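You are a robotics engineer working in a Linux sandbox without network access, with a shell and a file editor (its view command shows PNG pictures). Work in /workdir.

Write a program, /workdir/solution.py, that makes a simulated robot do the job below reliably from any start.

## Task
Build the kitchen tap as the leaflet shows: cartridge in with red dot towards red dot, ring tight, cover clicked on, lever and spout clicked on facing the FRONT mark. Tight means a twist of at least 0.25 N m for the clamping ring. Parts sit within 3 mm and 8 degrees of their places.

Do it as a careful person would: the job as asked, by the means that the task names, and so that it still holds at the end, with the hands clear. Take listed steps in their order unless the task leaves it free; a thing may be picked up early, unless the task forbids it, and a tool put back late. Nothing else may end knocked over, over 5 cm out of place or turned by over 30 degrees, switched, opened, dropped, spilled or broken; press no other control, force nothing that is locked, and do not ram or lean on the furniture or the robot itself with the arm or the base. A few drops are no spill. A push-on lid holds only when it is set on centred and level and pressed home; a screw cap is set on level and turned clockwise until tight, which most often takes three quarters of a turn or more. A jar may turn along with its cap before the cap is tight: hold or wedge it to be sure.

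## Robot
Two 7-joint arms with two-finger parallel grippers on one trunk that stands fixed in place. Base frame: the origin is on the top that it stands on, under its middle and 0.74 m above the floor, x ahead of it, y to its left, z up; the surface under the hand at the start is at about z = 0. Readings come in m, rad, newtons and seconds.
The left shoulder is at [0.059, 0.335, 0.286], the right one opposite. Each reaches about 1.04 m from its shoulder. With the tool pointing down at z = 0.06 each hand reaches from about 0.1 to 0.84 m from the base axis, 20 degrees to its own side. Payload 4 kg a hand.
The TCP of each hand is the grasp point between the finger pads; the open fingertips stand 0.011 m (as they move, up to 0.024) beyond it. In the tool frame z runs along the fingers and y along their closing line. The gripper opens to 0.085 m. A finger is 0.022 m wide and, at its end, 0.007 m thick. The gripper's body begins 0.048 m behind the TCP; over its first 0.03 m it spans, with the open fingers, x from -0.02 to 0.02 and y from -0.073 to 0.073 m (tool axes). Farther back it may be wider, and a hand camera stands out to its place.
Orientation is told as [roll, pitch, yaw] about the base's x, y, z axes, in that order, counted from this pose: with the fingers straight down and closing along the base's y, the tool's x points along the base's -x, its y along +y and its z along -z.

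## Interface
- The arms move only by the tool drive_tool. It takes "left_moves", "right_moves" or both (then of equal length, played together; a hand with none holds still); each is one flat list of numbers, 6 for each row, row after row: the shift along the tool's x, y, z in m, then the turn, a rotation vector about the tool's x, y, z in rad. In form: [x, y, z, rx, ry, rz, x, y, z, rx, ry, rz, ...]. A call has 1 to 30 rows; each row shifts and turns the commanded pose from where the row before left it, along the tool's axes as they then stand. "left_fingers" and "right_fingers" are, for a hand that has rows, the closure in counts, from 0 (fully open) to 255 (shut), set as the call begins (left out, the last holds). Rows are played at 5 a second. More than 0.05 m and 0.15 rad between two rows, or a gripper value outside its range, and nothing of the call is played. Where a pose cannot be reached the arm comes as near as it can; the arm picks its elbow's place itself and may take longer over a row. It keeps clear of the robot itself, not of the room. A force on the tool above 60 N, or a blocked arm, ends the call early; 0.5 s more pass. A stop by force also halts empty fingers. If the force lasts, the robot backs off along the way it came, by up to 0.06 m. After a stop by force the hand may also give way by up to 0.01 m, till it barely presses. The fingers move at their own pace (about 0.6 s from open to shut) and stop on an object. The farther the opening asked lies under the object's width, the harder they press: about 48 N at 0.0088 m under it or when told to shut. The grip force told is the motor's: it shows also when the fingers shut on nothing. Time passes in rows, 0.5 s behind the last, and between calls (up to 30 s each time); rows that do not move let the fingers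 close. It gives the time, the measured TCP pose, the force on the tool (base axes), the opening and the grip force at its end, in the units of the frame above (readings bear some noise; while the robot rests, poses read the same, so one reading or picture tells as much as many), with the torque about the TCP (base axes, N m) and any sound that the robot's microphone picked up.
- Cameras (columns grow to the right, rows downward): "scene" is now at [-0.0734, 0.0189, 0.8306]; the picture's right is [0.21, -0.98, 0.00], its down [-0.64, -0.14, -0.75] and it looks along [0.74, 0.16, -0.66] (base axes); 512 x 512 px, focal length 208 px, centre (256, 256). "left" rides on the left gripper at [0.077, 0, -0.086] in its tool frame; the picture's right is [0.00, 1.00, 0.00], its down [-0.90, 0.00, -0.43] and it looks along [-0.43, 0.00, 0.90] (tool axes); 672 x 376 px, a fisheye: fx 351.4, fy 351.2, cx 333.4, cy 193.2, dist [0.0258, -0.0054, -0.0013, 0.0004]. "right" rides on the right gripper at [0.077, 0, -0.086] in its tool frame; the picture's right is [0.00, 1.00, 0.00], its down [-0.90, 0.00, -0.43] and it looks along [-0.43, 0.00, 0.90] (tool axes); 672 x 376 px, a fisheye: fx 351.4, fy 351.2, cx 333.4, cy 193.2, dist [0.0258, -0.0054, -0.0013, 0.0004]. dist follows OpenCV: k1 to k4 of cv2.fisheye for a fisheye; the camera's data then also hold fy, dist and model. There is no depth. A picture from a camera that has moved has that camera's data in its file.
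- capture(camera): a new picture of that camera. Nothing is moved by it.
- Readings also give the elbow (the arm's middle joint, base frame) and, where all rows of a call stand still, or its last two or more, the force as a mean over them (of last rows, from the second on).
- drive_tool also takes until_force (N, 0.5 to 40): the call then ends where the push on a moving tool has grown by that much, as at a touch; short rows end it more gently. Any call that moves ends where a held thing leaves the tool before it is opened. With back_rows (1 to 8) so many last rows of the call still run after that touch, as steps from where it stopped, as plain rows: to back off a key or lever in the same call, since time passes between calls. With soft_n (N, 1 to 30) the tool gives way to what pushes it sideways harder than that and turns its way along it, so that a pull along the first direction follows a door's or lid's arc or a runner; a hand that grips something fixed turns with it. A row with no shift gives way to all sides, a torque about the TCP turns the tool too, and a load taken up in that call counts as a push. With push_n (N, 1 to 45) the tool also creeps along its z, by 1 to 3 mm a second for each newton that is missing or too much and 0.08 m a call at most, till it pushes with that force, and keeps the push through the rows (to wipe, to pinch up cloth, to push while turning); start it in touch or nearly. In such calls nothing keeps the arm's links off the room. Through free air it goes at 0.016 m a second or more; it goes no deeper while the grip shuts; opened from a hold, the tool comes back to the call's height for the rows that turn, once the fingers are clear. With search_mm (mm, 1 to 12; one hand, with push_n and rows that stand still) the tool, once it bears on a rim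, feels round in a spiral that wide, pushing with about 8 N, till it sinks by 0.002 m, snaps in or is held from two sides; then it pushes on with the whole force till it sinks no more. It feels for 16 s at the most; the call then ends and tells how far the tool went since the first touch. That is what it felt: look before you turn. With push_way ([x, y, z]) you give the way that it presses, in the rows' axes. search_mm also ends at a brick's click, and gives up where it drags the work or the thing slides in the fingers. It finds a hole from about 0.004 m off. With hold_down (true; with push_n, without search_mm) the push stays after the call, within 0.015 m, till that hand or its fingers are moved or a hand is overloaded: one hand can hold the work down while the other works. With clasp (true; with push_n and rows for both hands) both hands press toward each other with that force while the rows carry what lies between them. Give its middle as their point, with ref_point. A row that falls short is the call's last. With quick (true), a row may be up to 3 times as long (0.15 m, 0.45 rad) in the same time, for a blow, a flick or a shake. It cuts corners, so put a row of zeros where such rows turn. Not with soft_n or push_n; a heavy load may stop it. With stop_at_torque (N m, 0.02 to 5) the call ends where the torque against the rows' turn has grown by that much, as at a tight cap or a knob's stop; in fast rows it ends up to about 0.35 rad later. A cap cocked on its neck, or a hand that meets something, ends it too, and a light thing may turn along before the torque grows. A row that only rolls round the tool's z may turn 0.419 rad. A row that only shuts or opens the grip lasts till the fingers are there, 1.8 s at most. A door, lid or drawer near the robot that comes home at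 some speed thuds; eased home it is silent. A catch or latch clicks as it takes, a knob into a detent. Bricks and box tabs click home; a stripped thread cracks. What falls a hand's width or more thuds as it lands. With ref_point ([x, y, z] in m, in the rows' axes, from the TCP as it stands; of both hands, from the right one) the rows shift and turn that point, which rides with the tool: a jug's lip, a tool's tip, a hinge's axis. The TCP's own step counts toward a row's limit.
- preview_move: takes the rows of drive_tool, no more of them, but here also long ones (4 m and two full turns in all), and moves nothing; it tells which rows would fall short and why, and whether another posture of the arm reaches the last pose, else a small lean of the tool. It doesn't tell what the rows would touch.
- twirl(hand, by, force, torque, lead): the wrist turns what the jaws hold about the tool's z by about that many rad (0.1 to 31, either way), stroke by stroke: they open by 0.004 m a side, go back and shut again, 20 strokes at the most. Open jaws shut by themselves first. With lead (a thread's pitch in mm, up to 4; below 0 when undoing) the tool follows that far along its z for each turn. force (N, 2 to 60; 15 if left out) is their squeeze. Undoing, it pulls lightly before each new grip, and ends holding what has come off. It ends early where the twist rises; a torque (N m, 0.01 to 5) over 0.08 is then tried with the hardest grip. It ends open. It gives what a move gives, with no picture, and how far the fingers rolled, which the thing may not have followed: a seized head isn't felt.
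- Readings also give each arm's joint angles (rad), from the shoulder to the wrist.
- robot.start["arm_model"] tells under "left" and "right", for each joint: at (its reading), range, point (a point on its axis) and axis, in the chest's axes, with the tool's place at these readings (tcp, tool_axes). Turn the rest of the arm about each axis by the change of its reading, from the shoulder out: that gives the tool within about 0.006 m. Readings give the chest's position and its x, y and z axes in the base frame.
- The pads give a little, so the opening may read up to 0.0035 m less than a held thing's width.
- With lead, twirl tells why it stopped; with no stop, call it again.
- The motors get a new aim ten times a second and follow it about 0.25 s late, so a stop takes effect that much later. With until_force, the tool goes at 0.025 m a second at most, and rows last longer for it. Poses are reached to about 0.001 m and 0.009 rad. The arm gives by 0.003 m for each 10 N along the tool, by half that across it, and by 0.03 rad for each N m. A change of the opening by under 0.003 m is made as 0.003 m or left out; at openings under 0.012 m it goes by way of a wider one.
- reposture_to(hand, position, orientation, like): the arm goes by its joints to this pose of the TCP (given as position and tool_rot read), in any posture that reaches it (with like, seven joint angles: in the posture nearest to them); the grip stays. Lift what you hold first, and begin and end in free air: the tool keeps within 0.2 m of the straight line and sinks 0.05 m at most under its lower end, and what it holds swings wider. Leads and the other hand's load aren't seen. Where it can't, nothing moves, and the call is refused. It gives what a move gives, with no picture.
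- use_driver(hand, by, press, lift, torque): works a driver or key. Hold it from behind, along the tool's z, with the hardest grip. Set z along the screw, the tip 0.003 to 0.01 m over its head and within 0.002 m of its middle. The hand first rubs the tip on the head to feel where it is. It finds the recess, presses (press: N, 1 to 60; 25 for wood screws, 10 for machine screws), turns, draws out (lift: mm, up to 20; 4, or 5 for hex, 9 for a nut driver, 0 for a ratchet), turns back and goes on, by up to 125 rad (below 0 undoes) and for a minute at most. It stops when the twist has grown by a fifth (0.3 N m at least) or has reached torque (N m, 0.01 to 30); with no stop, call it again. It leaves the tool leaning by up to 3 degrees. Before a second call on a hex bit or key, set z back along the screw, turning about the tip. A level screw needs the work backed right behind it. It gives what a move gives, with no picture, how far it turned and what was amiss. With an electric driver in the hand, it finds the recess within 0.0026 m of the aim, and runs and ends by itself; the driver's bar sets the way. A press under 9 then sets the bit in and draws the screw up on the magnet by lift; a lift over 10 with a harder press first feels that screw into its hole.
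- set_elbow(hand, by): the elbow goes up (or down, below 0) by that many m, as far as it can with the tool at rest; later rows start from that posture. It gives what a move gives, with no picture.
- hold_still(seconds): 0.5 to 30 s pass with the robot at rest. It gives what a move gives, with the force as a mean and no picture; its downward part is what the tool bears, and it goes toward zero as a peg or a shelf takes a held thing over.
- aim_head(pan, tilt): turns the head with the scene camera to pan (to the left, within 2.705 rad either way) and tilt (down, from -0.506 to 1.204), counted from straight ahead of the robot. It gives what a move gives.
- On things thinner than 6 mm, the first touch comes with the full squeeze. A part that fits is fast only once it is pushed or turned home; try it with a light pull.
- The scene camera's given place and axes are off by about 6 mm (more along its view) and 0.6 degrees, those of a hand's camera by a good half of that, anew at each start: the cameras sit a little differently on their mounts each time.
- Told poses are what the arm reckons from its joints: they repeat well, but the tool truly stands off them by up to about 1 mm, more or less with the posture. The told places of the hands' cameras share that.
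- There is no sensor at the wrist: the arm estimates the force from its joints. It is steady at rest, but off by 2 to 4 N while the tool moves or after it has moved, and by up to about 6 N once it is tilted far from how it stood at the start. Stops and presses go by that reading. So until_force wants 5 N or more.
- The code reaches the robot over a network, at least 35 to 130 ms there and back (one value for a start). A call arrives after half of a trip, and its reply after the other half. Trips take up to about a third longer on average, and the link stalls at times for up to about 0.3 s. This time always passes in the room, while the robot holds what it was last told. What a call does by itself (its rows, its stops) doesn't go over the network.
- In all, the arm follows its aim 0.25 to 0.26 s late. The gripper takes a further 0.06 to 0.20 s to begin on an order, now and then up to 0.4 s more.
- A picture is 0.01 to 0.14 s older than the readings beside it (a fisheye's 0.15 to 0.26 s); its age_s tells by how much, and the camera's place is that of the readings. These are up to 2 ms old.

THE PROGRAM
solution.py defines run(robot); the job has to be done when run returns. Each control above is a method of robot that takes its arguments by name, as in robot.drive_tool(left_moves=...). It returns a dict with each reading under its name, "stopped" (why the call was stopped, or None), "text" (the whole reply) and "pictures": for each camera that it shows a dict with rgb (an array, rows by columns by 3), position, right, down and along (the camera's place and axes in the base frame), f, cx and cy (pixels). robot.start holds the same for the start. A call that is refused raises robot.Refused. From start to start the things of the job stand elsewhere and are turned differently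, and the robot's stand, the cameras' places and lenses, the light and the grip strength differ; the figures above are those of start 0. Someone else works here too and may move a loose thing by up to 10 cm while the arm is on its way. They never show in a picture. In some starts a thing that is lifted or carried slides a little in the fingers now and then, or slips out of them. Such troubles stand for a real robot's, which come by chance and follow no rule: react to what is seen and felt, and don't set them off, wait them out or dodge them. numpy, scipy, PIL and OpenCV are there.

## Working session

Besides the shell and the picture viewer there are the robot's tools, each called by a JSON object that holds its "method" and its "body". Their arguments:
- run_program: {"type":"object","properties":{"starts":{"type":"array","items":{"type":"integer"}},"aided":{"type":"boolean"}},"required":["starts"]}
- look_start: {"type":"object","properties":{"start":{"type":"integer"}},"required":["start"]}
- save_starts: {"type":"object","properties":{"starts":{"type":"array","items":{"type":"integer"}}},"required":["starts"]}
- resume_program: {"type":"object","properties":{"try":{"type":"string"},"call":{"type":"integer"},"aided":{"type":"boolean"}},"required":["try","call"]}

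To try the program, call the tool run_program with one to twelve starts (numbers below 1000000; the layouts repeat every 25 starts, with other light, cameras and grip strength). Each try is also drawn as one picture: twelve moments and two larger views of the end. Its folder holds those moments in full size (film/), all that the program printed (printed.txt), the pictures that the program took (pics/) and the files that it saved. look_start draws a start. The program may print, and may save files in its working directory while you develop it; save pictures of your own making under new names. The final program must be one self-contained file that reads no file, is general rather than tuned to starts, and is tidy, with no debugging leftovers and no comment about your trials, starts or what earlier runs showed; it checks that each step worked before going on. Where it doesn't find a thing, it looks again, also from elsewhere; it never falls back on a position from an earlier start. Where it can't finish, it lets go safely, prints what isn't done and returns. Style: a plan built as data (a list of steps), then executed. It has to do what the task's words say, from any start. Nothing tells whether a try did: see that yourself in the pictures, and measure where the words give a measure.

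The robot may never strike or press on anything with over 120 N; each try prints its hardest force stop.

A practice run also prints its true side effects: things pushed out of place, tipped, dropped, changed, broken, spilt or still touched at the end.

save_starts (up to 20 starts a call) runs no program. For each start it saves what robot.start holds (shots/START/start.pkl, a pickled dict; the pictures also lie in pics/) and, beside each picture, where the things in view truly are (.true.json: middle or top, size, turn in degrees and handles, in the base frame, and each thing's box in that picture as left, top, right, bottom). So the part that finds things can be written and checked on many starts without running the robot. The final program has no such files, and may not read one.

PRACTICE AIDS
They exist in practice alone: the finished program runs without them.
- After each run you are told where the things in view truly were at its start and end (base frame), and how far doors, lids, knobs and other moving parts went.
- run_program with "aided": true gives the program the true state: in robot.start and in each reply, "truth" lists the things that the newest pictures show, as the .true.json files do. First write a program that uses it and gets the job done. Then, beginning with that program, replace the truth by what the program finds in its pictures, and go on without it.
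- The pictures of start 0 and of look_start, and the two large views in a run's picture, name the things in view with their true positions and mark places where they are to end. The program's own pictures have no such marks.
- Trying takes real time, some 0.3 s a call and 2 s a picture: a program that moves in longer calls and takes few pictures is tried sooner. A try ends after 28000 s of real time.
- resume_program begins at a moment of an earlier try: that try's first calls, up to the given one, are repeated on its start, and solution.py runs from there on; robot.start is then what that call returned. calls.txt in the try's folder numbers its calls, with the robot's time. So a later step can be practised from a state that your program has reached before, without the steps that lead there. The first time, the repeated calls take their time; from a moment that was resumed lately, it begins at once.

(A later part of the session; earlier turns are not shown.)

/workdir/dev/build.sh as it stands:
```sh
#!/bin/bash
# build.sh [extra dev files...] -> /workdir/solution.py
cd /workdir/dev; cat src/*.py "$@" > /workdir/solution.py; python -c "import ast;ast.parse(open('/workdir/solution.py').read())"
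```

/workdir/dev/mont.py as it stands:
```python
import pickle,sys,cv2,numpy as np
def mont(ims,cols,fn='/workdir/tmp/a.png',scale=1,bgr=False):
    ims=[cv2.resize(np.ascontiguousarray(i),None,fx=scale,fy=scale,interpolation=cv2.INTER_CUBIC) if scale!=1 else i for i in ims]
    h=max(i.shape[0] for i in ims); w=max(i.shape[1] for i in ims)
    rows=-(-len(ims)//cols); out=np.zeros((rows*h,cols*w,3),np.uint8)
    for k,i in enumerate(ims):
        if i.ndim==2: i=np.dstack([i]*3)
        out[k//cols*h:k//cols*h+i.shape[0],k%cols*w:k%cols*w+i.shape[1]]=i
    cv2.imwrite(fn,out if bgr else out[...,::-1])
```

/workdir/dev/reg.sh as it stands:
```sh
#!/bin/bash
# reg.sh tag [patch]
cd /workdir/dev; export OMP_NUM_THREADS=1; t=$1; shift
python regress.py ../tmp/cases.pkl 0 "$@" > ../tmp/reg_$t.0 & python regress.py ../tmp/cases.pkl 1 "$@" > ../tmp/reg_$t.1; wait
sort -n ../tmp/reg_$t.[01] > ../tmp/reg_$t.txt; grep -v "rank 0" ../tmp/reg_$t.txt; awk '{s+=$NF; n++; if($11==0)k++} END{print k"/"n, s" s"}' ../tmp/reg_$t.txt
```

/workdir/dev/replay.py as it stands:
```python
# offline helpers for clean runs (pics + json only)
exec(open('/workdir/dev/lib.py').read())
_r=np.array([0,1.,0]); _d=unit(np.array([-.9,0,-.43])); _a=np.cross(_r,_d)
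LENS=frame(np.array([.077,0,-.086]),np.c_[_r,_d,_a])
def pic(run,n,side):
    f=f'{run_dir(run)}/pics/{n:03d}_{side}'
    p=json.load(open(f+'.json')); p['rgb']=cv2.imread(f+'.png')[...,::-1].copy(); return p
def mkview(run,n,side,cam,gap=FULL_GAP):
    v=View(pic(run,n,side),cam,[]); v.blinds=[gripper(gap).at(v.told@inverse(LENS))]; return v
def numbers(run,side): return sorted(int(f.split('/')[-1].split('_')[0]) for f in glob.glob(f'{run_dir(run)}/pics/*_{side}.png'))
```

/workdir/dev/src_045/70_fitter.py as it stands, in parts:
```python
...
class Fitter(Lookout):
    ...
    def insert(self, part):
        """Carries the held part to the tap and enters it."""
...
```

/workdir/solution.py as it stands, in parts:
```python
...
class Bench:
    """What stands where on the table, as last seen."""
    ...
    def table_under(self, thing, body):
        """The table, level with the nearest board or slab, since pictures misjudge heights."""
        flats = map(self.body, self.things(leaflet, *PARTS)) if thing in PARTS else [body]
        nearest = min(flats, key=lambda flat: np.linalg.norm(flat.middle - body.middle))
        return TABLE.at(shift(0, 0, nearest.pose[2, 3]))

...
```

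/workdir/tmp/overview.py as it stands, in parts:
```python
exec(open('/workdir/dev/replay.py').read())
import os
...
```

```bash
cd /workdir && OMP_NUM_THREADS=1 python tmp/r418.py; dev/reg.sh after; paste <(awk '{print $1,$2,$4,$5,$11,$13,$15}' tmp/reg_before.txt) <(awk '{print $11,$13,$15}' tmp/reg_after.txt) | awk '$5!=$8||$6!=$9||$7!=$10'
```

```text
True [  3.1   1.7  -1.1  -0.0   0.4   0.6]
True [  3.2   1.7  -1.2  -0.0   0.4   0.6] [0.97 1.01 1.02]
(480.1,17.5,-1.2) yaw -3.9 tilt 0.2 [0.97 1.01 1.02]
[(np.float64(0.62), '(285.3,-157.2,-3.7) yaw 43.1 tilt 0.5'), (np.float64(0.28), '(359.0,-235.8,-5.4) yaw 43.2 tilt 0.3'), (np.float64(0.25), '(285.3,-113.6,-4.7) yaw 133.2 tilt 0.3')]
cartridge [(np.float64(0.4), '(291.6,-226.0,13.9) yaw 44.8 tilt 0.3')]
clamping ring [(np.float64(0.69), '(348.0,-148.2,5.2) yaw 0.0 tilt 1.1')]
cover [(np.float64(0.69), '(253.5,-123.5,5.2) yaw 0.0 tilt 0.7'), (np.float64(0.17), '(263.5,-137.9,38.2) yaw -53.5 tilt 100.3')]
(89, 92) [(np.float64(0.39), '(291.1,-225.4,15.5) yaw 47.1 tilt 0.7')]
  true (291.1,-225.4,15.5) yaw 47.0 tilt 0.6 0.44 0.39 True
(107, 110) [(np.float64(0.35), '(291.1,-225.4,15.4) yaw 46.8 tilt 0.6')]
  true (291.1,-225.4,15.4) yaw 46.7 tilt 0.6 0.4 0.35 True
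(185, 188) [(np.float64(0.38), '(291.2,-225.6,15.3) yaw 46.5 tilt 0.6')]
  true (291.2,-225.6,15.3) yaw 46.4 tilt 0.6 0.42 0.37 True
47 030_start114 624 spout wide tilt 3 z 0.08 rank -1 true 0.00 false 0.24 8s
81/82 474 s
15 030_start100 lever close 0 0.53 0.23	0 0.53 0.25
58 030_start120 lever wide 0 0.51 0.29	0 0.51 0.26
```

```bash
cd /workdir && dev/build.sh && diff dev/solution_045.py solution.py; awk 'length>100' solution.py | wc -l; python -c "import solution"; md5sum solution.py
```

```text
1468a1469,1474
>     def table_under(self, thing, body):
>         """The table, level with the nearest board or slab, since pictures misjudge heights."""
>         flats = map(self.body, self.things(leaflet, *PARTS)) if thing in PARTS else [body]
>         nearest = min(flats, key=lambda flat: np.linalg.norm(flat.middle - body.middle))
>         return TABLE.at(shift(0, 0, nearest.pose[2, 3]))
> 
1472c1478
<         others = [TABLE, *map(self.body, self.things(thing))]
---
>         others = [self.table_under(thing, body), *map(self.body, self.things(thing))]
0
6319b93754494aeb51d94d495ff7f443  solution.py
```

{"method": "run_program", "body": {"starts": [418,424,425,426,427,428,429,430,431,432,433,434]}}

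```text
start 418: the program ran to its end; ended at 1119 s after 561 calls; force stops 0; side effects: none; picture: runs/047_start418/film.png
truly, at the start (base frame, m): tap slab middle [0.478, 0.017, 0.047], turned -4.0 degrees; tap cartridge middle [0.291, -0.226, 0.052], turned 43.0 degrees; clamping ring middle [0.348, -0.148, 0.016], turned 170.0 degrees; tap cover middle [0.254, -0.124, 0.018], turned 43.0 degrees; tap lever middle [0.597, 0.185, 0.015], turned 131.0 degrees; tap spout middle [0.665, 0.233, 0.08], turned 45.0 degrees; tap leaflet middle [0.375, 0.301, 0.133], turned 42.0 degrees; valve parts board middle [0.284, -0.157, 0.009], turned 43.0 degrees; spout parts board middle [0.636, 0.198, 0.018], turned 45.0 degrees
truly, at the end (base frame, m): tap slab middle [0.478, 0.017, 0.047], turned -4.0 degrees; tap cover middle [0.531, 0.033, 0.095], turned 8.0 degrees; tap lever middle [0.529, -0.005, 0.121], turned -4.0 degrees; tap spout middle [0.427, -0.022, 0.116], turned -4.0 degrees; tap leaflet middle [0.375, 0.301, 0.133], turned 42.0 degrees
Done: cartridge in, red dot towards red dot
Setback: the clamping ring slipped out of the fingers
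Done: clamping ring tight
Done: cover clicked on
Done: lever clicked on, facing FRONT
Done: spout clicked in, facing FRONT

start 424: the program ran to its end; ended at 2181 s after 1092 calls; force stops 0; side effects: none; picture: runs/047_start424/film.png
truly, at the start (base frame, m): tap slab middle [0.47, 0.014, 0.047], turned 124.0 degrees; tap cartridge middle [0.316, -0.226, 0.052], turned 54.0 degrees; clamping ring middle [0.366, -0.158, 0.016], turned 54.0 degrees; tap cover middle [0.26, -0.133, 0.018], turned 54.0 degrees; tap lever middle [0.593, 0.178, 0.029], turned 45.0 degrees; tap spout middle [0.665, 0.233, 0.08], turned 45.0 degrees; valve parts board middle [0.297, -0.16, 0.009], turned 54.0 degrees; tap leaflet middle [0.269, 0.203, 0.133], turned 38.0 degrees; spout parts board middle [0.636, 0.198, 0.018], turned 45.0 degrees
truly, at the end (base frame, m): tap slab middle [0.47, 0.014, 0.047], turned 124.0 degrees; tap cover middle [0.424, 0.046, 0.095], turned 24.0 degrees; tap lever middle [0.456, 0.068, 0.121], turned 124.0 degrees; tap spout middle [0.531, -0.001, 0.116], turned 125.0 degrees
Setback: the left hand finds no way aside
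Done: cartridge in, red dot towards red dot
Setback: the clamping ring slipped out of the fingers
Setback: the right hand was stopped on its way (stopped (right hand): the held thing left the tool; the commanded pose is now the measured one)
Done: clamping ring tight
Setback: the cover slipped out of the fingers
Done: cover clicked on
Setback: the lever slipped out of the fingers
Setback: there is no place to set the lever down
Setback: the lever slipped out of the fingers
Setback: the lever slipped out of the fingers
Setback: the lever lies where it can't be taken
Done: lever clicked on, facing FRONT
Done: spout clicked in, facing FRONT

start 425: the program ran to its end; ended at 991 s after 507 calls; force stops 0; side effects: none; picture: runs/047_start425/film.png
truly, at the start (base frame, m): tap slab middle [0.54, 0.008, 0.047], turned 6.0 degrees; tap cartridge middle [0.568, -0.271, 0.052], turned 80.0 degrees; clamping ring middle [0.586, -0.174, 0.016], turned -144.0 degrees; tap cover middle [0.477, -0.212, 0.018], turned 80.0 degrees; tap lever middle [0.496, 0.161, 0.011], turned 26.0 degrees; tap spout middle [0.505, 0.335, 0.08], turned 90.0 degrees; tap leaflet middle [0.249, -0.058, 0.133], turned 88.0 degrees; valve parts board middle [0.521, -0.22, 0.009], turned 80.0 degrees; spout parts board middle [0.51, 0.29, 0.018], turned 90.0 degrees
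truly, at the end (base frame, m): tap slab middle [0.54, 0.008, 0.047], turned 6.0 degrees; tap cover middle [0.59, 0.034, 0.095], turned 86.0 degrees; tap lever middle [0.594, -0.005, 0.121], turned 6.0 degrees; tap spout middle [0.496, -0.039, 0.116], turned 5.0 degrees
Done: cartridge in, red dot towards red dot
Done: clamping ring tight
Done: cover clicked on
Done: lever clicked on, facing FRONT
Done: spout clicked in, facing FRONT

start 426: the program ran to its end; ended at 1003 s after 505 calls; force stops 0; side effects: none; picture: runs/047_start426/film.png
truly, at the start (base frame, m): tap slab middle [0.462, 0.017, 0.047], turned -58.0 degrees; tap cartridge middle [0.277, -0.245, 0.052], turned 41.0 degrees; clamping ring middle [0.34, -0.19, 0.016], turned 41.0 degrees; tap cover middle [0.237, -0.162, 0.018], turned -54.0 degrees; tap lever middle [0.582, 0.171, 0.029], turned 42.0 degrees; tap spout middle [0.656, 0.223, 0.08], turned 42.0 degrees; tap leaflet middle [0.339, 0.255, 0.133], turned 43.0 degrees; spout parts board middle [0.626, 0.189, 0.018], turned 42.0 degrees; valve parts board middle [0.272, -0.176, 0.009], turned 41.0 degrees
truly, at the end (base frame, m): tap slab middle [0.462, 0.017, 0.047], turned -58.0 degrees; tap cover middle [0.506, -0.017, 0.095], turned -22.0 degrees; tap lever middle [0.474, -0.037, 0.121], turned -58.0 degrees; tap spout middle [0.401, 0.036, 0.116], turned -59.0 degrees; tap leaflet middle [0.339, 0.255, 0.133], turned 43.0 degrees
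Done: cartridge in, red dot towards red dot
Done: clamping ring tight
Done: cover clicked on
Done: lever clicked on, facing FRONT
Done: spout clicked in, facing FRONT

start 427: the program ran to its end; ended at 1882 s after 700 calls; force stops 0; side effects: mixtap cover on the floor; picture: runs/047_start427/film.png
truly, at the start (base frame, m): tap slab middle [0.492, -0.009, 0.047], turned 36.0 degrees; tap cartridge middle [0.277, -0.248, 0.052], turned 41.0 degrees; clamping ring middle [0.34, -0.193, 0.016], turned 41.0 degrees; tap cover middle [0.254, -0.143, 0.018], turned 61.0 degrees; tap lever middle [0.615, 0.189, 0.029], turned 50.0 degrees; tap spout middle [0.681, 0.251, 0.08], turned 50.0 degrees; tap leaflet middle [0.315, 0.225, 0.133], turned 44.0 degrees; valve parts board middle [0.272, -0.179, 0.009], turned 41.0 degrees; spout parts board middle [0.656, 0.213, 0.018], turned 50.0 degrees
truly, at the end (base frame, m): tap slab middle [0.492, -0.009, 0.047], turned 36.0 degrees; tap cartridge middle [0.522, 0.037, 0.087], turned 36.0 degrees; clamping ring middle [0.522, 0.037, 0.093], turned 36.0 degrees; tap lever middle [0.615, 0.189, 0.029], turned 50.0 degrees; tap spout middle [0.681, 0.251, 0.08], turned 50.0 degrees; tap leaflet middle [0.315, 0.225, 0.133], turned 44.0 degrees
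Done: cartridge in, red dot towards red dot
Done: clamping ring tight
Setback: the cover slipped out of the fingers
Setback: the cover slipped out of the fingers
Setback: the cover is nowhere to be seen
Setback: the cover is nowhere to be seen
NOT done: cover clicked on
NOT done: lever clicked on, facing FRONT
NOT done: spout clicked in, facing FRONT

start 428: the program ran to its end; ended at 1012 s after 511 calls; force stops 0; side effects: none; picture: runs/047_start428/film.png
truly, at the start (base frame, m): tap slab middle [0.468, 0.001, 0.047], turned 43.0 degrees; tap cartridge middle [0.315, -0.215, 0.052], turned 45.0 degrees; clamping ring middle [0.374, -0.155, 0.016], turned 45.0 degrees; tap cover middle [0.274, -0.114, 0.018], turned 45.0 degrees; tap lever middle [0.583, 0.178, 0.015], turned -52.0 degrees; tap spout middle [0.67, 0.244, 0.08], turned 56.0 degrees; tap leaflet middle [0.34, 0.277, 0.133], turned 41.0 degrees; spout parts board middle [0.649, 0.204, 0.018], turned 56.0 degrees; valve parts board middle [0.306, -0.146, 0.009], turned 45.0 degrees
truly, at the end (base frame, m): tap slab middle [0.468, 0.001, 0.047], turned 43.0 degrees; tap cover middle [0.493, 0.051, 0.095], turned 28.0 degrees; tap lever middle [0.519, 0.022, 0.121], turned 43.0 degrees; tap spout middle [0.461, -0.064, 0.116], turned 42.0 degrees; tap leaflet middle [0.34, 0.277, 0.133], turned 41.0 degrees
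Done: cartridge in, red dot towards red dot
Done: clamping ring tight
Done: cover clicked on
Done: lever clicked on, facing FRONT
Done: spout clicked in, facing FRONT

start 429: the program ran to its end; ended at 1039 s after 520 calls; force stops 0; side effects: none; picture: runs/047_start429/film.png
truly, at the start (base frame, m): tap slab middle [0.5, -0.008, 0.047], turned 64.0 degrees; tap cartridge middle [0.285, -0.215, 0.052], turned -58.0 degrees; clamping ring middle [0.355, -0.171, 0.016], turned -137.0 degrees; tap cover middle [0.256, -0.125, 0.018], turned 33.0 degrees; tap lever middle [0.593, 0.178, 0.029], turned 45.0 degrees; tap spout middle [0.665, 0.233, 0.08], turned 45.0 degrees; tap leaflet middle [0.272, 0.192, 0.133], turned 45.0 degrees; spout parts board middle [0.636, 0.198, 0.018], turned 45.0 degrees; valve parts board middle [0.28, -0.163, 0.009], turned 33.0 degrees
truly, at the end (base frame, m): tap slab middle [0.5, -0.008, 0.047], turned 64.0 degrees; tap cover middle [0.505, 0.047, 0.095], turned 9.0 degrees; tap lever middle [0.54, 0.031, 0.121], turned 65.0 degrees; tap spout middle [0.518, -0.069, 0.116], turned 65.0 degrees
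Done: cartridge in, red dot towards red dot
Done: clamping ring tight
Done: cover clicked on
Done: lever clicked on, facing FRONT
Done: spout clicked in, facing FRONT

start 430: the program ran to its end; ended at 1651 s after 782 calls; force stops 2, the hardest at 75 N; side effects: none; picture: runs/047_start430/film.png
truly, at the start (base frame, m): tap slab middle [0.469, 0.031, 0.047], turned -50.0 degrees; tap cartridge middle [0.285, -0.221, 0.052], turned 42.0 degrees; clamping ring middle [0.347, -0.165, 0.016], turned 42.0 degrees; tap cover middle [0.269, -0.126, 0.018], turned -14.0 degrees; tap lever middle [0.617, 0.186, 0.029], turned 52.0 degrees; tap spout middle [0.682, 0.25, 0.08], turned 52.0 degrees; tap leaflet middle [0.314, 0.246, 0.133], turned 46.0 degrees; spout parts board middle [0.658, 0.212, 0.018], turned 52.0 degrees; valve parts board middle [0.279, -0.152, 0.009], turned 42.0 degrees
truly, at the end (base frame, m): tap slab middle [0.467, 0.029, 0.047], turned -52.0 degrees; tap cover middle [0.515, 0.0, 0.095], turned -69.0 degrees; tap lever middle [0.485, -0.023, 0.121], turned -52.0 degrees; tap spout middle [0.405, 0.039, 0.116], turned -51.0 degrees; tap leaflet middle [0.314, 0.246, 0.133], turned 46.0 degrees
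Done: cartridge in, red dot towards red dot
Done: clamping ring tight
Done: cover clicked on
Setback: the lever does not enter
Setback: the left hand was stopped on its way (None)
Setback: the lever slipped out of the fingers
Done: lever clicked on, facing FRONT
Done: spout clicked in, facing FRONT

start 431: the program ran to its end; ended at 1069 s after 556 calls; force stops 0; side effects: none; picture: runs/047_start431/film.png
truly, at the start (base frame, m): tap slab middle [0.441, 0.07, 0.047], turned 133.0 degrees; tap cartridge middle [0.224, -0.129, 0.035], turned -4.0 degrees; clamping ring middle [0.29, -0.131, 0.016], turned -164.0 degrees; tap cover middle [0.213, -0.09, 0.018], turned 47.0 degrees; tap lever middle [0.581, 0.231, 0.029], turned 52.0 degrees; tap spout middle [0.646, 0.295, 0.08], turned 52.0 degrees; tap leaflet middle [0.287, 0.284, 0.133], turned 45.0 degrees; spout parts board middle [0.622, 0.257, 0.018], turned 52.0 degrees; valve parts board middle [0.246, -0.123, 0.009], turned 47.0 degrees
truly, at the end (base frame, m): tap slab middle [0.441, 0.07, 0.047], turned 133.0 degrees; tap cover middle [0.391, 0.095, 0.095], turned 30.0 degrees; tap lever middle [0.42, 0.121, 0.121], turned 133.0 degrees; tap spout middle [0.505, 0.064, 0.116], turned 133.0 degrees; tap leaflet middle [0.287, 0.284, 0.133], turned 45.0 degrees
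Done: cartridge in, red dot towards red dot
Done: clamping ring tight
Done: cover clicked on
Done: lever clicked on, facing FRONT
Done: spout clicked in, facing FRONT

start 432: the program ran to its end; ended at 1211 s after 571 calls; force stops 0; side effects: none; picture: runs/047_start432/film.png
truly, at the start (base frame, m): tap slab middle [0.419, 0.071, 0.047], turned -133.0 degrees; tap cartridge middle [0.268, -0.178, 0.052], turned 47.0 degrees; clamping ring middle [0.325, -0.117, 0.016], turned 47.0 degrees; tap cover middle [0.223, -0.08, 0.018], turned 47.0 degrees; tap lever middle [0.558, 0.193, 0.015], turned 64.0 degrees; tap spout middle [0.629, 0.269, 0.08], turned 45.0 degrees; spout parts board middle [0.601, 0.233, 0.018], turned 45.0 degrees; tap leaflet middle [0.27, 0.272, 0.133], turned 40.0 degrees; valve parts board middle [0.256, -0.11, 0.009], turned 47.0 degrees
truly, at the end (base frame, m): tap slab middle [0.419, 0.071, 0.047], turned -133.0 degrees; tap cover middle [0.398, 0.019, 0.095], turned 4.0 degrees; tap lever middle [0.37, 0.046, 0.121], turned -133.0 degrees; tap spout middle [0.42, 0.135, 0.116], turned -133.0 degrees; tap leaflet middle [0.27, 0.272, 0.133], turned 40.0 degrees
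Done: cartridge in, red dot towards red dot
Done: clamping ring tight
Done: cover clicked on
Setback: the lever slipped out of the fingers
Done: lever clicked on, facing FRONT
Done: spout clicked in, facing FRONT

start 433: the program ran to its end; ended at 1110 s after 528 calls; force stops 0; side effects: none; picture: runs/047_start433/film.png
truly, at the start (base frame, m): tap slab middle [0.453, 0.046, 0.047], turned 60.0 degrees; tap cartridge middle [0.276, -0.252, 0.052], turned 35.0 degrees; clamping ring middle [0.345, -0.203, 0.016], turned 35.0 degrees; tap cover middle [0.253, -0.146, 0.018], turned 35.0 degrees; tap lever middle [0.557, 0.192, 0.015], turned -137.0 degrees; tap spout middle [0.665, 0.233, 0.08], turned 45.0 degrees; tap leaflet middle [0.344, 0.282, 0.133], turned 52.0 degrees; valve parts board middle [0.279, -0.183, 0.009], turned 35.0 degrees; spout parts board middle [0.636, 0.198, 0.018], turned 45.0 degrees
truly, at the end (base frame, m): tap slab middle [0.453, 0.046, 0.047], turned 60.0 degrees; tap cover middle [0.462, 0.101, 0.095], turned 11.0 degrees; tap lever middle [0.496, 0.082, 0.121], turned 60.0 degrees; tap spout middle [0.466, -0.015, 0.116], turned 61.0 degrees; tap leaflet middle [0.344, 0.282, 0.133], turned 52.0 degrees
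Done: cartridge in, red dot towards red dot
Done: clamping ring tight
Done: cover clicked on
Done: lever clicked on, facing FRONT
Done: spout clicked in, facing FRONT

start 434: the program ran to its end; ended at 1058 s after 519 calls; force stops 0; side effects: none; picture: runs/047_start434/film.png
truly, at the start (base frame, m): tap slab middle [0.523, -0.01, 0.047], turned 132.0 degrees; tap cartridge middle [0.292, -0.234, 0.052], turned 52.0 degrees; clamping ring middle [0.345, -0.168, 0.016], turned 52.0 degrees; tap cover middle [0.251, -0.129, 0.018], turned -47.0 degrees; tap lever middle [0.624, 0.208, 0.029], turned 40.0 degrees; tap spout middle [0.7, 0.258, 0.08], turned 40.0 degrees; tap leaflet middle [0.299, 0.237, 0.133], turned 46.0 degrees; spout parts board middle [0.669, 0.225, 0.018], turned 40.0 degrees; valve parts board middle [0.275, -0.167, 0.009], turned 52.0 degrees
truly, at the end (base frame, m): tap slab middle [0.523, -0.009, 0.047], turned 132.0 degrees; tap cover middle [0.474, 0.016, 0.095], turned -66.0 degrees; tap lever middle [0.502, 0.041, 0.121], turned 132.0 degrees; tap spout middle [0.587, -0.017, 0.116], turned 132.0 degrees; tap leaflet middle [0.299, 0.237, 0.133], turned 46.0 degrees
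Done: cartridge in, red dot towards red dot
Done: clamping ring tight
Done: cover clicked on
Done: lever clicked on, facing FRONT
Done: spout clicked in, facing FRONT
```

```bash
cd /workdir
cp solution.py dev/solution_047.py; cp -r dev/src dev/src_047
cat > dev/seq.py <<'EOF'
import glob,re,sys
for d in sorted(sum([glob.glob(f'/workdir/runs/{p}*') for p in sys.argv[1:]],[])):
    s=''.join({'drive_tool':'d','reposture_to':'r','hold_still':'','capture':'C','twirl':'T','aim_head':'A'}[l.split()[3]] for l in open(d+'/calls.txt'))
    s=re.sub(r'd+','d',s); s=re.sub(r'r+C','V',s); s=re.sub(r'(dT)+',lambda m:f'T{len(m.group())//2}',s); s=re.sub(r'V{2,}',lambda m:f'V{len(m.group())}',s); s=re.sub(r'r+','r',s)
    print(d[-3:],s)
EOF
python dev/seq.py 047; for s in 427 430 424; do echo; echo $s; ls runs/047_start$s/pics/*.png | xargs -n1 basename | sed 's/.png//;s/_left/l/;s/_right/r/' | sort -n | tr '\n' ' '; done; echo; sed -n 285,420p runs/047_start427/calls.txt | awk '{printf "%s:%d:%s ", $1,$2,substr($4,1,1)}'
```

```text
418 drACV20dVdCdVdCdCdrdCV3dVdCdrdCV4dVdCdVdCdCT7drdCV3dVdCdV2rdCdCdrdrdCV3dVdCdV2rdCdCdrdrdCV3dVdCdVdCdCdrdCVdVdCdrdCVr
424 drACV20dVdCdV2dVdrdCVdVdCdV2rdCdCdrdCV3dVdCdrdCV4dVdCdVdCVrdCT7drdCV3dVdCdrdCV4dVdCdVdCdCdrdrdCV3dVdCdrdCV4dVdCdVdrdCVdVdCdVdrdCVrdVdCdV5rdVdCdVdV2dVdCdVdrdCVdVdCdrdCV6drdrdCVdVdCdVdrdCVdVdCdVdrdCVdVdCdVdrdCVdVdCdVdCdCrdCrdrdrdCV3dVdCdV2rdCdCdrdCVdVdCdrdCVr
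425 drACV20dVdCdVdCdCdrdCV3dVdCdVdCdCT7drdCV3dVdCdVdCdCdrdrdCV3dVdCdVdCdCdrdrdCV3dVdCdVdCdCdrdCVdVdCdrdCVr
426 drACV20dVdCdVdCdCdrdCV3dVdCdVdCdCT7drdCV3rdVdCdVdCdCdrdrdCV3dVdCdV2rdCdCdrdrdCV3dVdCdVdCdCdrdCVdVdCdrdCVr
427 drACV20dVdCdV2rdCdCdrdCV3dVdCdVdCdCT7drdCV3dVdCdrdCV9dVdCdVdrdCVdVdCdrdCV77r
428 drACV20dVdCdVdCdCdrdCV3dVdCdVdCdCT7drdCV3dVdCdVdCdCdrdrdCV3dVdCdV2rdCdCdrdrdCV3dVdCdVdCdCdrdCVdVdCdrdCVr
429 drACV20dVdCdV2rdCdCdrdCV3dVdCdVdCdCT7drdCV3dVdCdVdCdCdrdrdCV3dVdCdVdCdCdrdrdCV3dVdCdVdCdCdrdCVdVdCdrdCVr
430 drACV20dVdCdVdCdCdrdCV3dVdCdVdCdCT7drdCV3dVdCdVdCdCdrdrdCV3dVdCdV2rdCVrdCdCVrdCVrdCdCVrdCVrdCdCVrdCdCdVdrdCVdVdCdrdrdCV11dVdCdVdCdCdrdrdCV3dVdCdV2rdCdCdrdCVdVdCdrdCVr
431 drACV20dVdCdVdrdCVdVdCdVdCdCdV2rdCVdVdCdVdCdCT7dV2rdCVdVdCdVdCdCdrdV4dVdCdVdCdCdrdrdCV3dVdCdVdCdCdrdCVdVdCdrdCVr
432 drACV20dVdCdVdCdCdrdCV3dVdCdVdCdCT7drdCV3dVdCdV2rdCdCdrdrdCV3dVdCdrdCV4dVdCdV2rdCdCdrdrdCV3dVdCdV2rdCdCdrdCVdVdCdrdCVr
433 drACV20dVdCdVdCdCdV2rdCVdVdCdVdCdCT7dV2rdCVdVdCdV2rdCdCdrdV4dVdCdVrdCrdCdCdrdrdCV3dVdCdVdCdCdrdCVdVdCdrdCVr
434 drACV20dVdCdV2rdCdCdrdCV3dVdCdVdCdCT7drdCV3dVdCdVdCdCdrdrdCV3dVdCdVdCdCdrdrdCV3dVdCdV2rdCdCdrdCVdVdCdrdCVr

427
000_scene 000l 000r 013_scene 017l 021l 025l 028l 032l 036l 041l 045l 049l 055r 059r 062r 066r 069r 073r 078r 082r 086r 090r 093r 098r 111r 119r 124l 139r 155r 169r 172r 176r 179r 183r 196r 203r 214r 228r 311r 315r 318r 321r 325r 338r 347r 351r 354r 359r 362r 365r 368r 371r 375r 378r 382r 394r 400r 413r 416r 421r 433r 441r 444r 448r 452r 455r 459r 463l 466l 470l 475r 478r 482r 486r 489r 492r 500r 503r 513r 518r 521r 524r 528r 531r 534r 538r 541r 544r 547r 550r 553r 559l 564r 567r 570r 573r 576r 579r 582r 586r 589r 592r 595r 598r 601r 604r 607r 611r 615l 618l 621l 627r 630r 633r 637r 640r 643r 648r 651r 654r 661r 664r 671r 688r 691r 706r 710r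 713r 716r 719r 722r 728r 734l 739r 742r 745r 748r 754l 757l 
430
000_scene 000l 000r 013_scene 019l 023l 026l 030l 034l 037l 042l 046l 050l 056r 060r 063r 067r 070r 074r 079r 083r 086r 091r 094r 099r 112r 118r 129r 146r 158r 161r 165r 168r 173r 185r 192r 203r 217r 301r 304r 309r 312r 316r 329r 337r 348r 362r 374r 378r 382l 387l 394l 406l 412l 417r 430l 435r 452l 455l 459r 474l 478r 495l 498l 503r 516l 521r 538l 541l 544r 556l 571l 579l 597l 602l 609l 621l 631l 634l 637l 641l 644l 647l 650l 654l 657l 660l 663l 667l 672l 684l 688l 699l 712l 727l 730l 733l 737l 742l 754l 766l 769r 781l 794l 801l 805l 809l 821l 833l 836l 
424
000_scene 000l 000r 013_scene 017l 021l 025l 028l 032l 035l 040l 044l 048l 054r 058r 061r 065r 068r 072r 077r 081r 085r 089r 092r 097r 110r 118r 125l 138r 154r 157r 162r 174r 185r 188l 204r 220r 232r 235r 239r 242r 246r 259r 266r 269r 273r 276r 279r 284r 296r 304r 316r 320l 336r 418r 421r 424r 427r 432r 444r 450r 453r 456r 460r 463r 467r 479r 487r 499r 512r 526r 530r 534l 539l 546l 558l 564l 567l 570l 574l 578l 584l 596l 601l 618l 623l 627l 639l 645l 660l 665l 670r 683r 691l 694l 697l 700l 705l 711r 723r 732r 749l 752l 759l 768l 776l 794r 797r 801r 813r 822r 825r 828r 831r 834r 837r 841r 850r 853r 857r 869r 873r 889r 892r 896r 908r 917r 934r 937r 945r 957r 966r 981r 984r 988r 1000r 1006r 1017r 1031r 1036l 1053r 1056r 1061l 1064l 1068l 1080l 1085l 1088r 1100l 1114l 1120l 1123l 1128l 1137l 1148l 1151l 
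285:618:c 286:621:d 287:622:h 288:623:d 289:624:h 290:625:d 291:626:h 292:627:d 293:628:h 294:629:d 295:630:d 296:632:h 297:632:c 298:633:d 299:635:r 300:637:r 301:638:r 302:640:h 303:644:r 304:645:d 305:647:h 306:647:c 307:653:r 308:654:h 309:654:c 310:660:r 311:662:h 312:662:c 313:685:r 314:691:r 315:692:h 316:692:c 317:698:r 318:700:h 319:700:c 320:705:r 321:707:h 322:707:c 323:717:r 324:719:h 325:719:c 326:725:r 327:726:h 328:727:c 329:744:r 330:746:h 331:746:c 332:752:r 333:753:h 334:753:c 335:761:d 336:765:r 337:766:h 338:766:c 339:769:d 340:770:h 341:771:d 342:772:h 343:773:d 344:774:h 345:775:d 346:776:h 347:776:d 348:778:d 349:779:h 350:780:c 351:781:d 352:786:r 353:791:r 354:793:h 355:793:c 356:794:h 357:795:d 358:796:h 359:797:d 360:798:h 361:801:d 362:802:d 363:803:d 364:810:r 365:815:r 366:816:d 367:818:h 368:818:c 369:823:r 370:825:h 371:825:c 372:831:d 373:833:r 374:835:h 375:835:c 376:838:d 377:839:h 378:839:d 379:841:h 380:841:d 381:842:h 382:843:d 383:844:h 384:845:d 385:847:d 386:848:h 387:848:c 388:850:d 389:852:r 390:853:r 391:855:h 392:858:r 393:860:d 394:861:h 395:861:c 396:867:r 397:869:h 398:869:c 399:875:r 400:876:h 401:876:c 402:901:r 403:907:r 404:909:h 405:909:c 406:915:r 407:916:h 408:916:c 409:923:r 410:924:h 411:924:c 412:950:r 413:955:r 414:956:h 415:956:c 416:962:r 417:964:h 418:964:c 419:970:r 420:971:h 
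```

View /workdir/runs/047_start427/film.png

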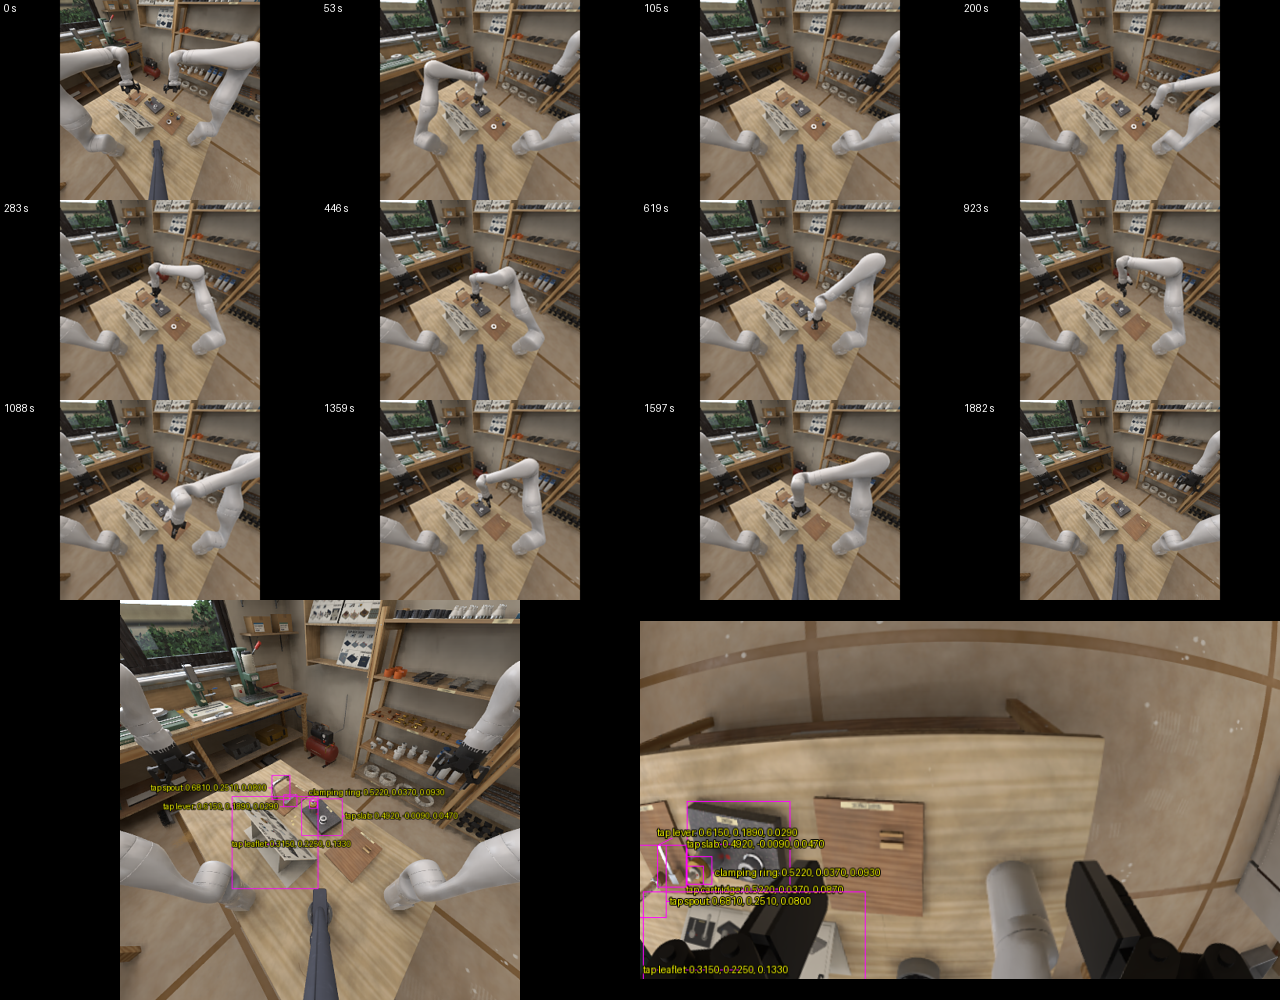

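```bash
cd /workdir && cat > dev/pm.py <<'EOF'
# pm.py RUN n n n ... -> tmp/a.png montage of the program's pictures
import sys,glob,cv2,json; sys.path.insert(0,'/workdir/dev')
from mont import mont
d=glob.glob(f'/workdir/runs/{sys.argv[1]}*')[0]; ims=[]
for n in sys.argv[2:]:
    f=glob.glob(f'{d}/pics/{int(n):03d}_*.png')[0]; im=cv2.imread(f); p=json.load(open(f[:-4]+'.json'))
    cv2.putText(im,f"{f.split('/')[-1][:-4]} {p['position']}",(5,18),0,.55,(0,255,255),2); ims.append(im)
mont(ims,3,bgr=True)
EOF
python dev/pm.py 047_start427 338 347 351 359 365 375 378 382 394 400 413 416 421 433 441
```

```text
(no output)
```

View /workdir/tmp/a.png

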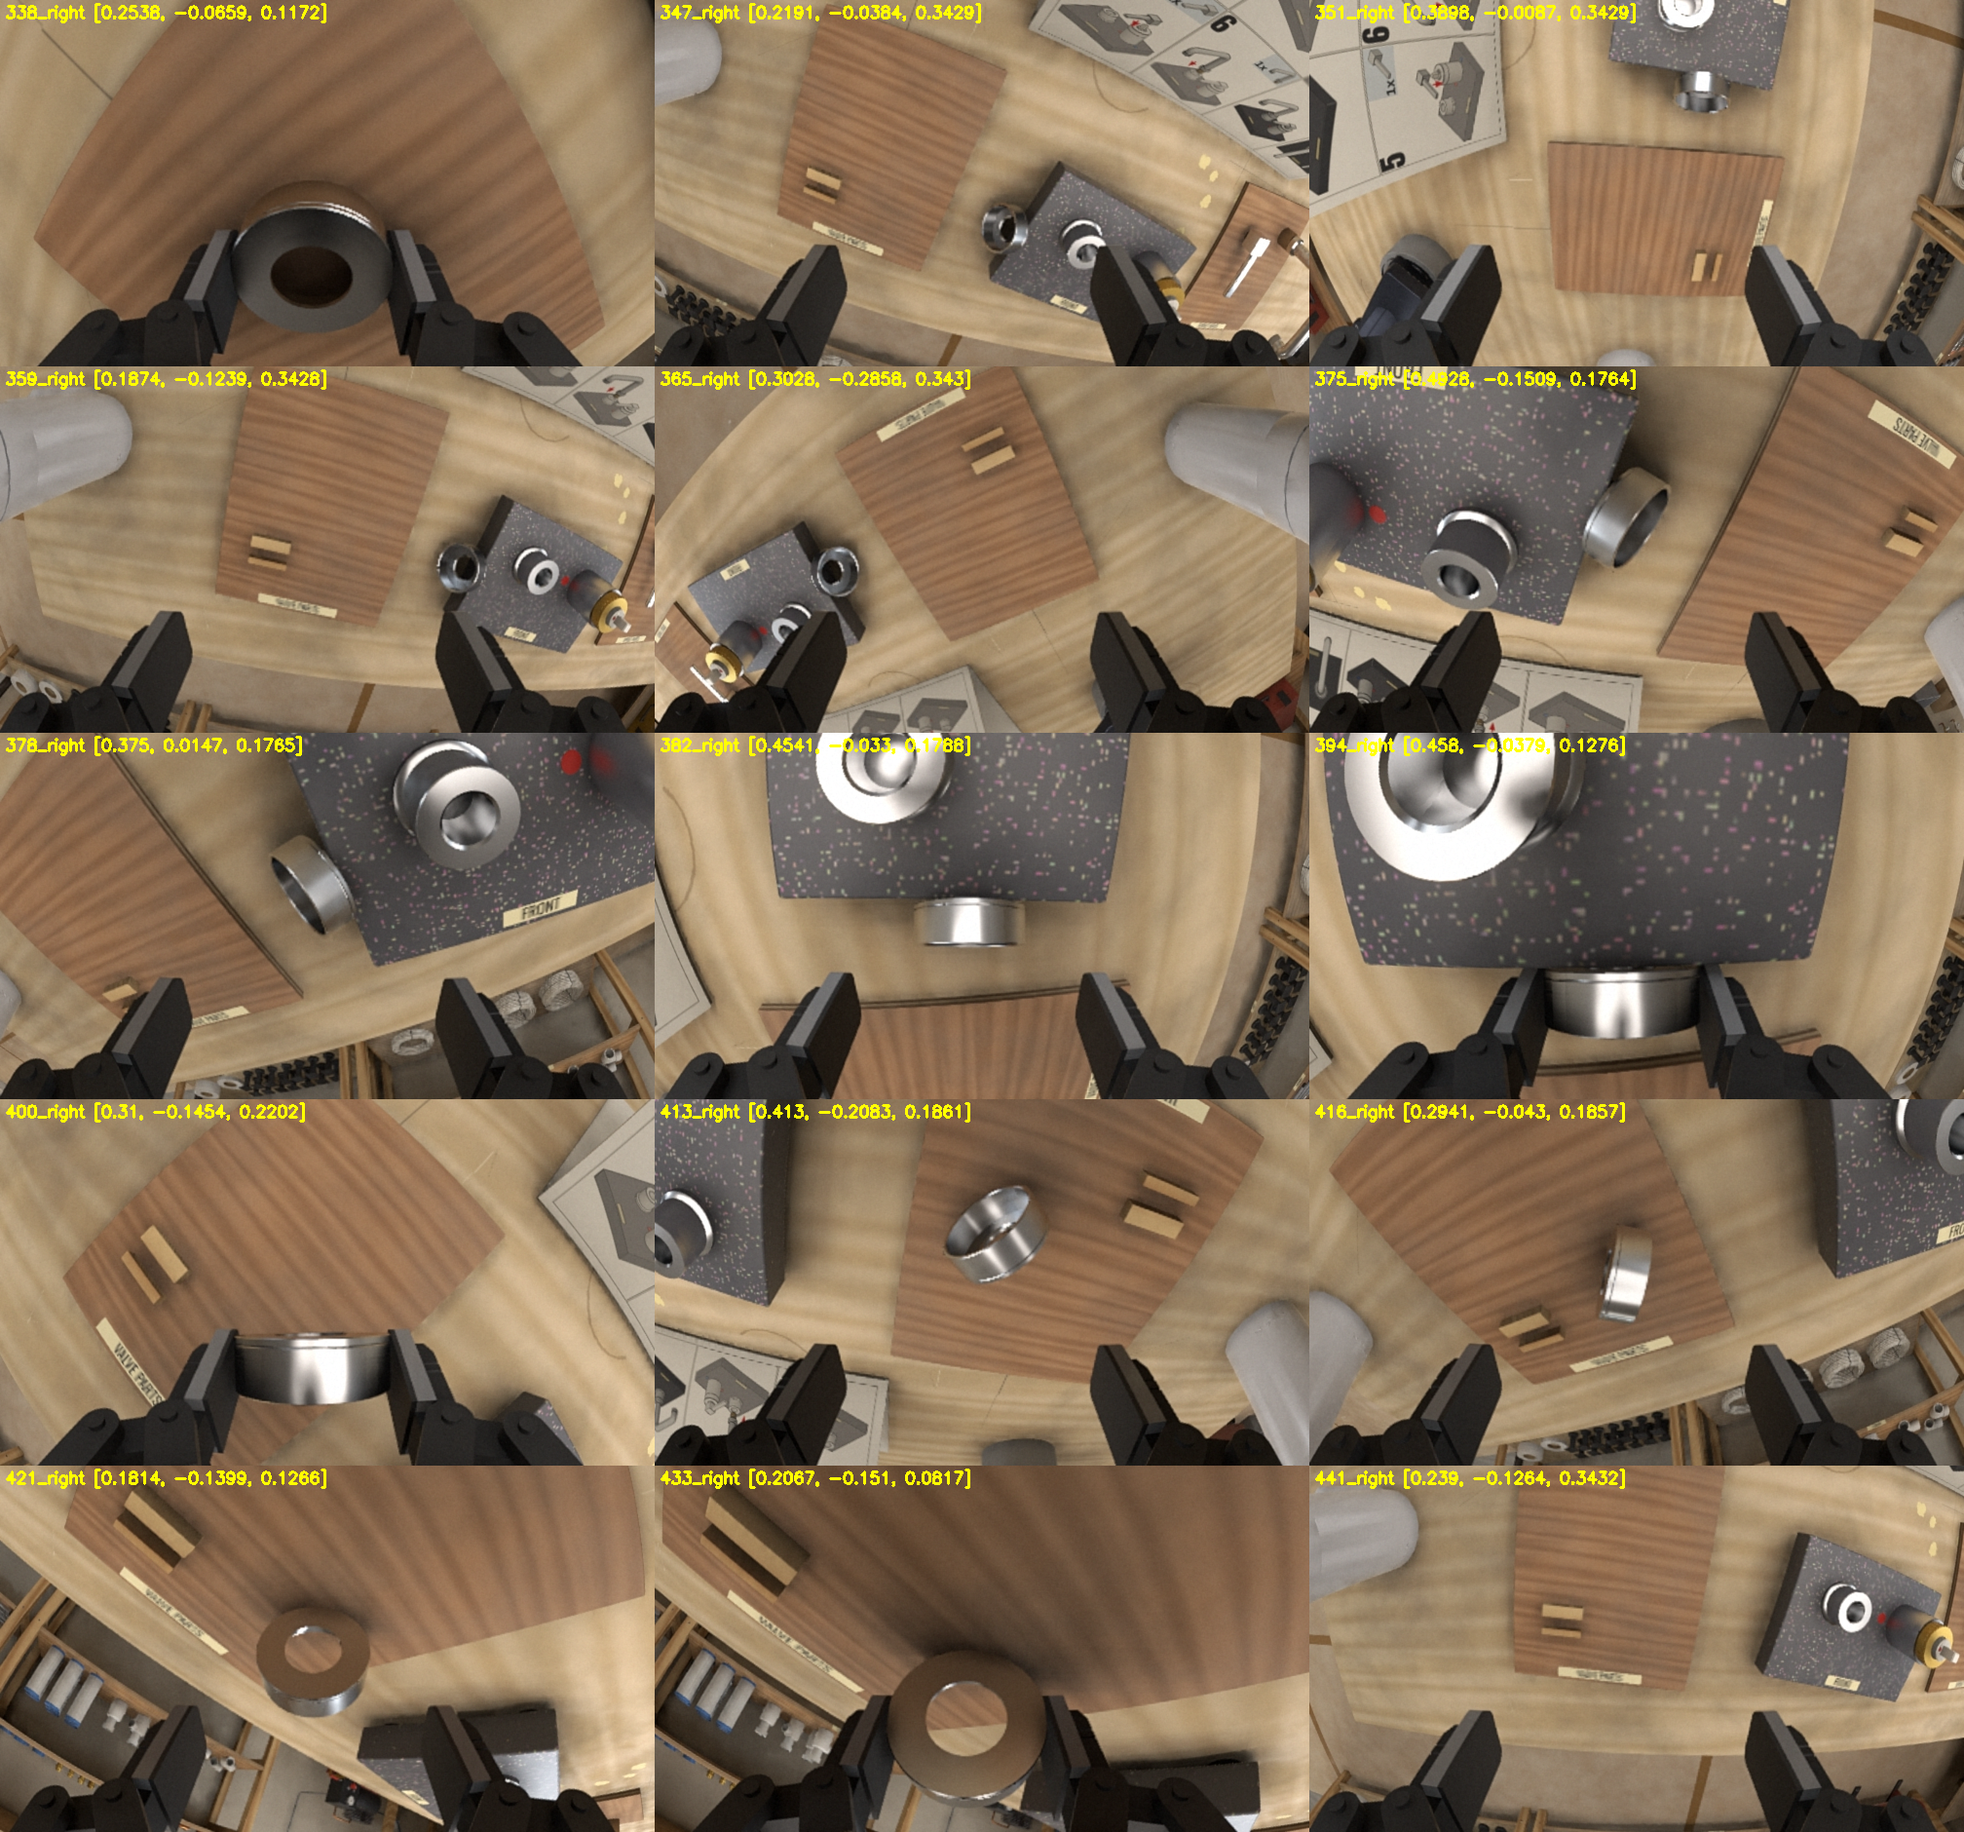

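```bash
cd /workdir && sed -n 345,690p runs/047_start430/calls.txt | awk '{printf "%s:%d:%s ", $1,$2,substr($4,1,1)}'; python dev/pm.py 047_start430 382 387 394 406 412 417 430 435 452 455 459 474 478 495 498
```

```text
345:673:h 346:673:c 347:681:d 348:683:r 349:688:r 350:689:r 351:691:h 352:691:c 353:693:d 354:695:h 355:695:d 356:696:h 357:697:d 358:698:h 359:699:d 360:700:h 361:701:d 362:702:d 363:703:h 364:703:c 365:705:d 366:706:r 367:709:r 368:711:r 369:712:h 370:712:c 371:718:r 372:722:r 373:723:h 374:723:c 375:727:r 376:731:r 377:743:h 378:743:d 379:744:h 380:745:d 381:746:h 382:747:d 383:748:h 384:749:d 385:751:d 386:752:h 387:752:c 388:758:r 389:761:r 390:762:h 391:762:c 392:767:r 393:769:r 394:781:h 395:782:d 396:783:h 397:784:d 398:785:h 399:786:d 400:787:h 401:788:d 402:789:d 403:790:h 404:807:d 405:809:d 406:810:h 407:810:c 408:812:d 409:813:h 410:813:c 411:820:r 412:822:r 413:823:h 414:823:c 415:827:r 416:830:r 417:833:r 418:845:h 419:846:d 420:847:h 421:848:d 422:849:h 423:850:d 424:851:h 425:852:d 426:853:d 427:854:h 428:855:c 429:861:r 430:862:r 431:863:h 432:863:c 433:864:r 434:871:r 435:884:h 436:885:d 437:886:h 438:887:d 439:888:h 440:888:d 441:890:h 442:890:d 443:892:d 444:893:h 445:910:d 446:912:d 447:913:h 448:913:c 449:915:d 450:916:h 451:916:c 452:921:r 453:924:r 454:925:r 455:927:h 456:927:c 457:931:r 458:935:r 459:946:h 460:947:d 461:948:h 462:949:d 463:950:h 464:951:d 465:952:h 466:952:d 467:954:d 468:955:h 469:955:c 470:960:r 471:964:r 472:966:h 473:966:c 474:970:r 475:974:r 476:985:h 477:985:d 478:986:h 479:987:d 480:988:h 481:990:d 482:991:h 483:991:d 484:993:d 485:994:h 486:1011:d 487:1013:d 488:1014:h 489:1014:c 490:1015:d 491:1017:h 492:1017:c 493:1023:r 494:1024:h 495:1024:c 496:1031:r 497:1041:h 498:1042:d 499:1043:h 500:1044:d 501:1045:h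 502:1046:d 503:1047:h 504:1048:d 505:1049:d 506:1050:h 507:1051:c 508:1052:h 509:1053:d 510:1054:h 511:1055:d 512:1056:h 513:1057:d 514:1058:h 515:1058:d 516:1060:d 517:1061:h 518:1078:d 519:1080:d 520:1081:h 521:1081:c 522:1082:d 523:1083:d 524:1084:r 525:1087:r 526:1090:r 527:1092:r 528:1093:h 529:1093:c 530:1095:h 531:1096:d 532:1097:h 533:1097:d 534:1098:h 535:1099:d 536:1100:h 537:1101:d 538:1104:d 539:1107:d 540:1108:d 541:1109:d 542:1110:d 543:1116:r 544:1121:r 545:1122:d 546:1124:h 547:1124:c 548:1125:r 549:1132:r 550:1133:r 551:1134:h 552:1134:c 553:1142:d 554:1144:r 555:1149:r 556:1151:r 557:1152:h 558:1152:c 559:1155:d 560:1156:h 561:1157:d 562:1158:h 563:1158:d 564:1159:h 565:1160:d 566:1161:h 567:1162:d 568:1164:d 569:1165:h 570:1165:c 571:1166:d 572:1168:r 573:1172:r 574:1173:d 575:1175:r 576:1176:h 577:1178:r 578:1179:d 579:1180:h 580:1181:c 581:1187:r 582:1188:h 583:1188:c 584:1194:r 585:1195:h 586:1195:c 587:1211:r 588:1212:h 589:1212:c 590:1221:r 591:1222:h 592:1222:c 593:1261:r 594:1262:h 595:1262:c 596:1270:r 597:1271:h 598:1271:c 599:1280:r 600:1281:h 601:1281:c 602:1287:r 603:1288:h 604:1288:c 605:1295:r 606:1296:h 607:1296:c 608:1324:r 609:1325:h 610:1325:c 611:1331:r 612:1336:r 613:1337:h 614:1337:c 615:1345:d 616:1348:r 617:1349:h 618:1349:c 619:1352:d 620:1353:h 621:1353:d 622:1355:h 623:1355:d 624:1356:h 625:1357:d 626:1358:h 627:1359:d 628:1361:d 629:1362:h 630:1362:c 631:1363:d 632:1367:r 633:1368:h 634:1368:c 635:1370:h 636:1371:d 637:1372:h 638:1373:d 639:1374:h 640:1374:d 641:1376:h 642:1376:d 643:1378:d 644:1380:h 645:1380:c 646:1381:h 647:1382:d 648:1383:h 649:1384:d 650:1385:h 651:1386:d 652:1387:h 653:1388:d 654:1390:d 655:1391:h 656:1393:d 657:1394:h 658:1394:c 659:1395:d 660:1397:d 661:1398:d 662:1399:r 663:1400:d 664:1402:d 665:1404:d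 666:1406:d 667:1409:d 668:1410:d 669:1418:r 670:1419:d 671:1420:h 672:1420:c 673:1427:r 674:1428:h 675:1428:c 676:1444:r 677:1445:h 678:1445:c 679:1451:r 680:1457:r 681:1458:h 682:1458:c 683:1466:d 684:1470:r 685:1472:r 686:1473:h 687:1473:c 688:1477:d 689:1478:h 690:1478:d 
```

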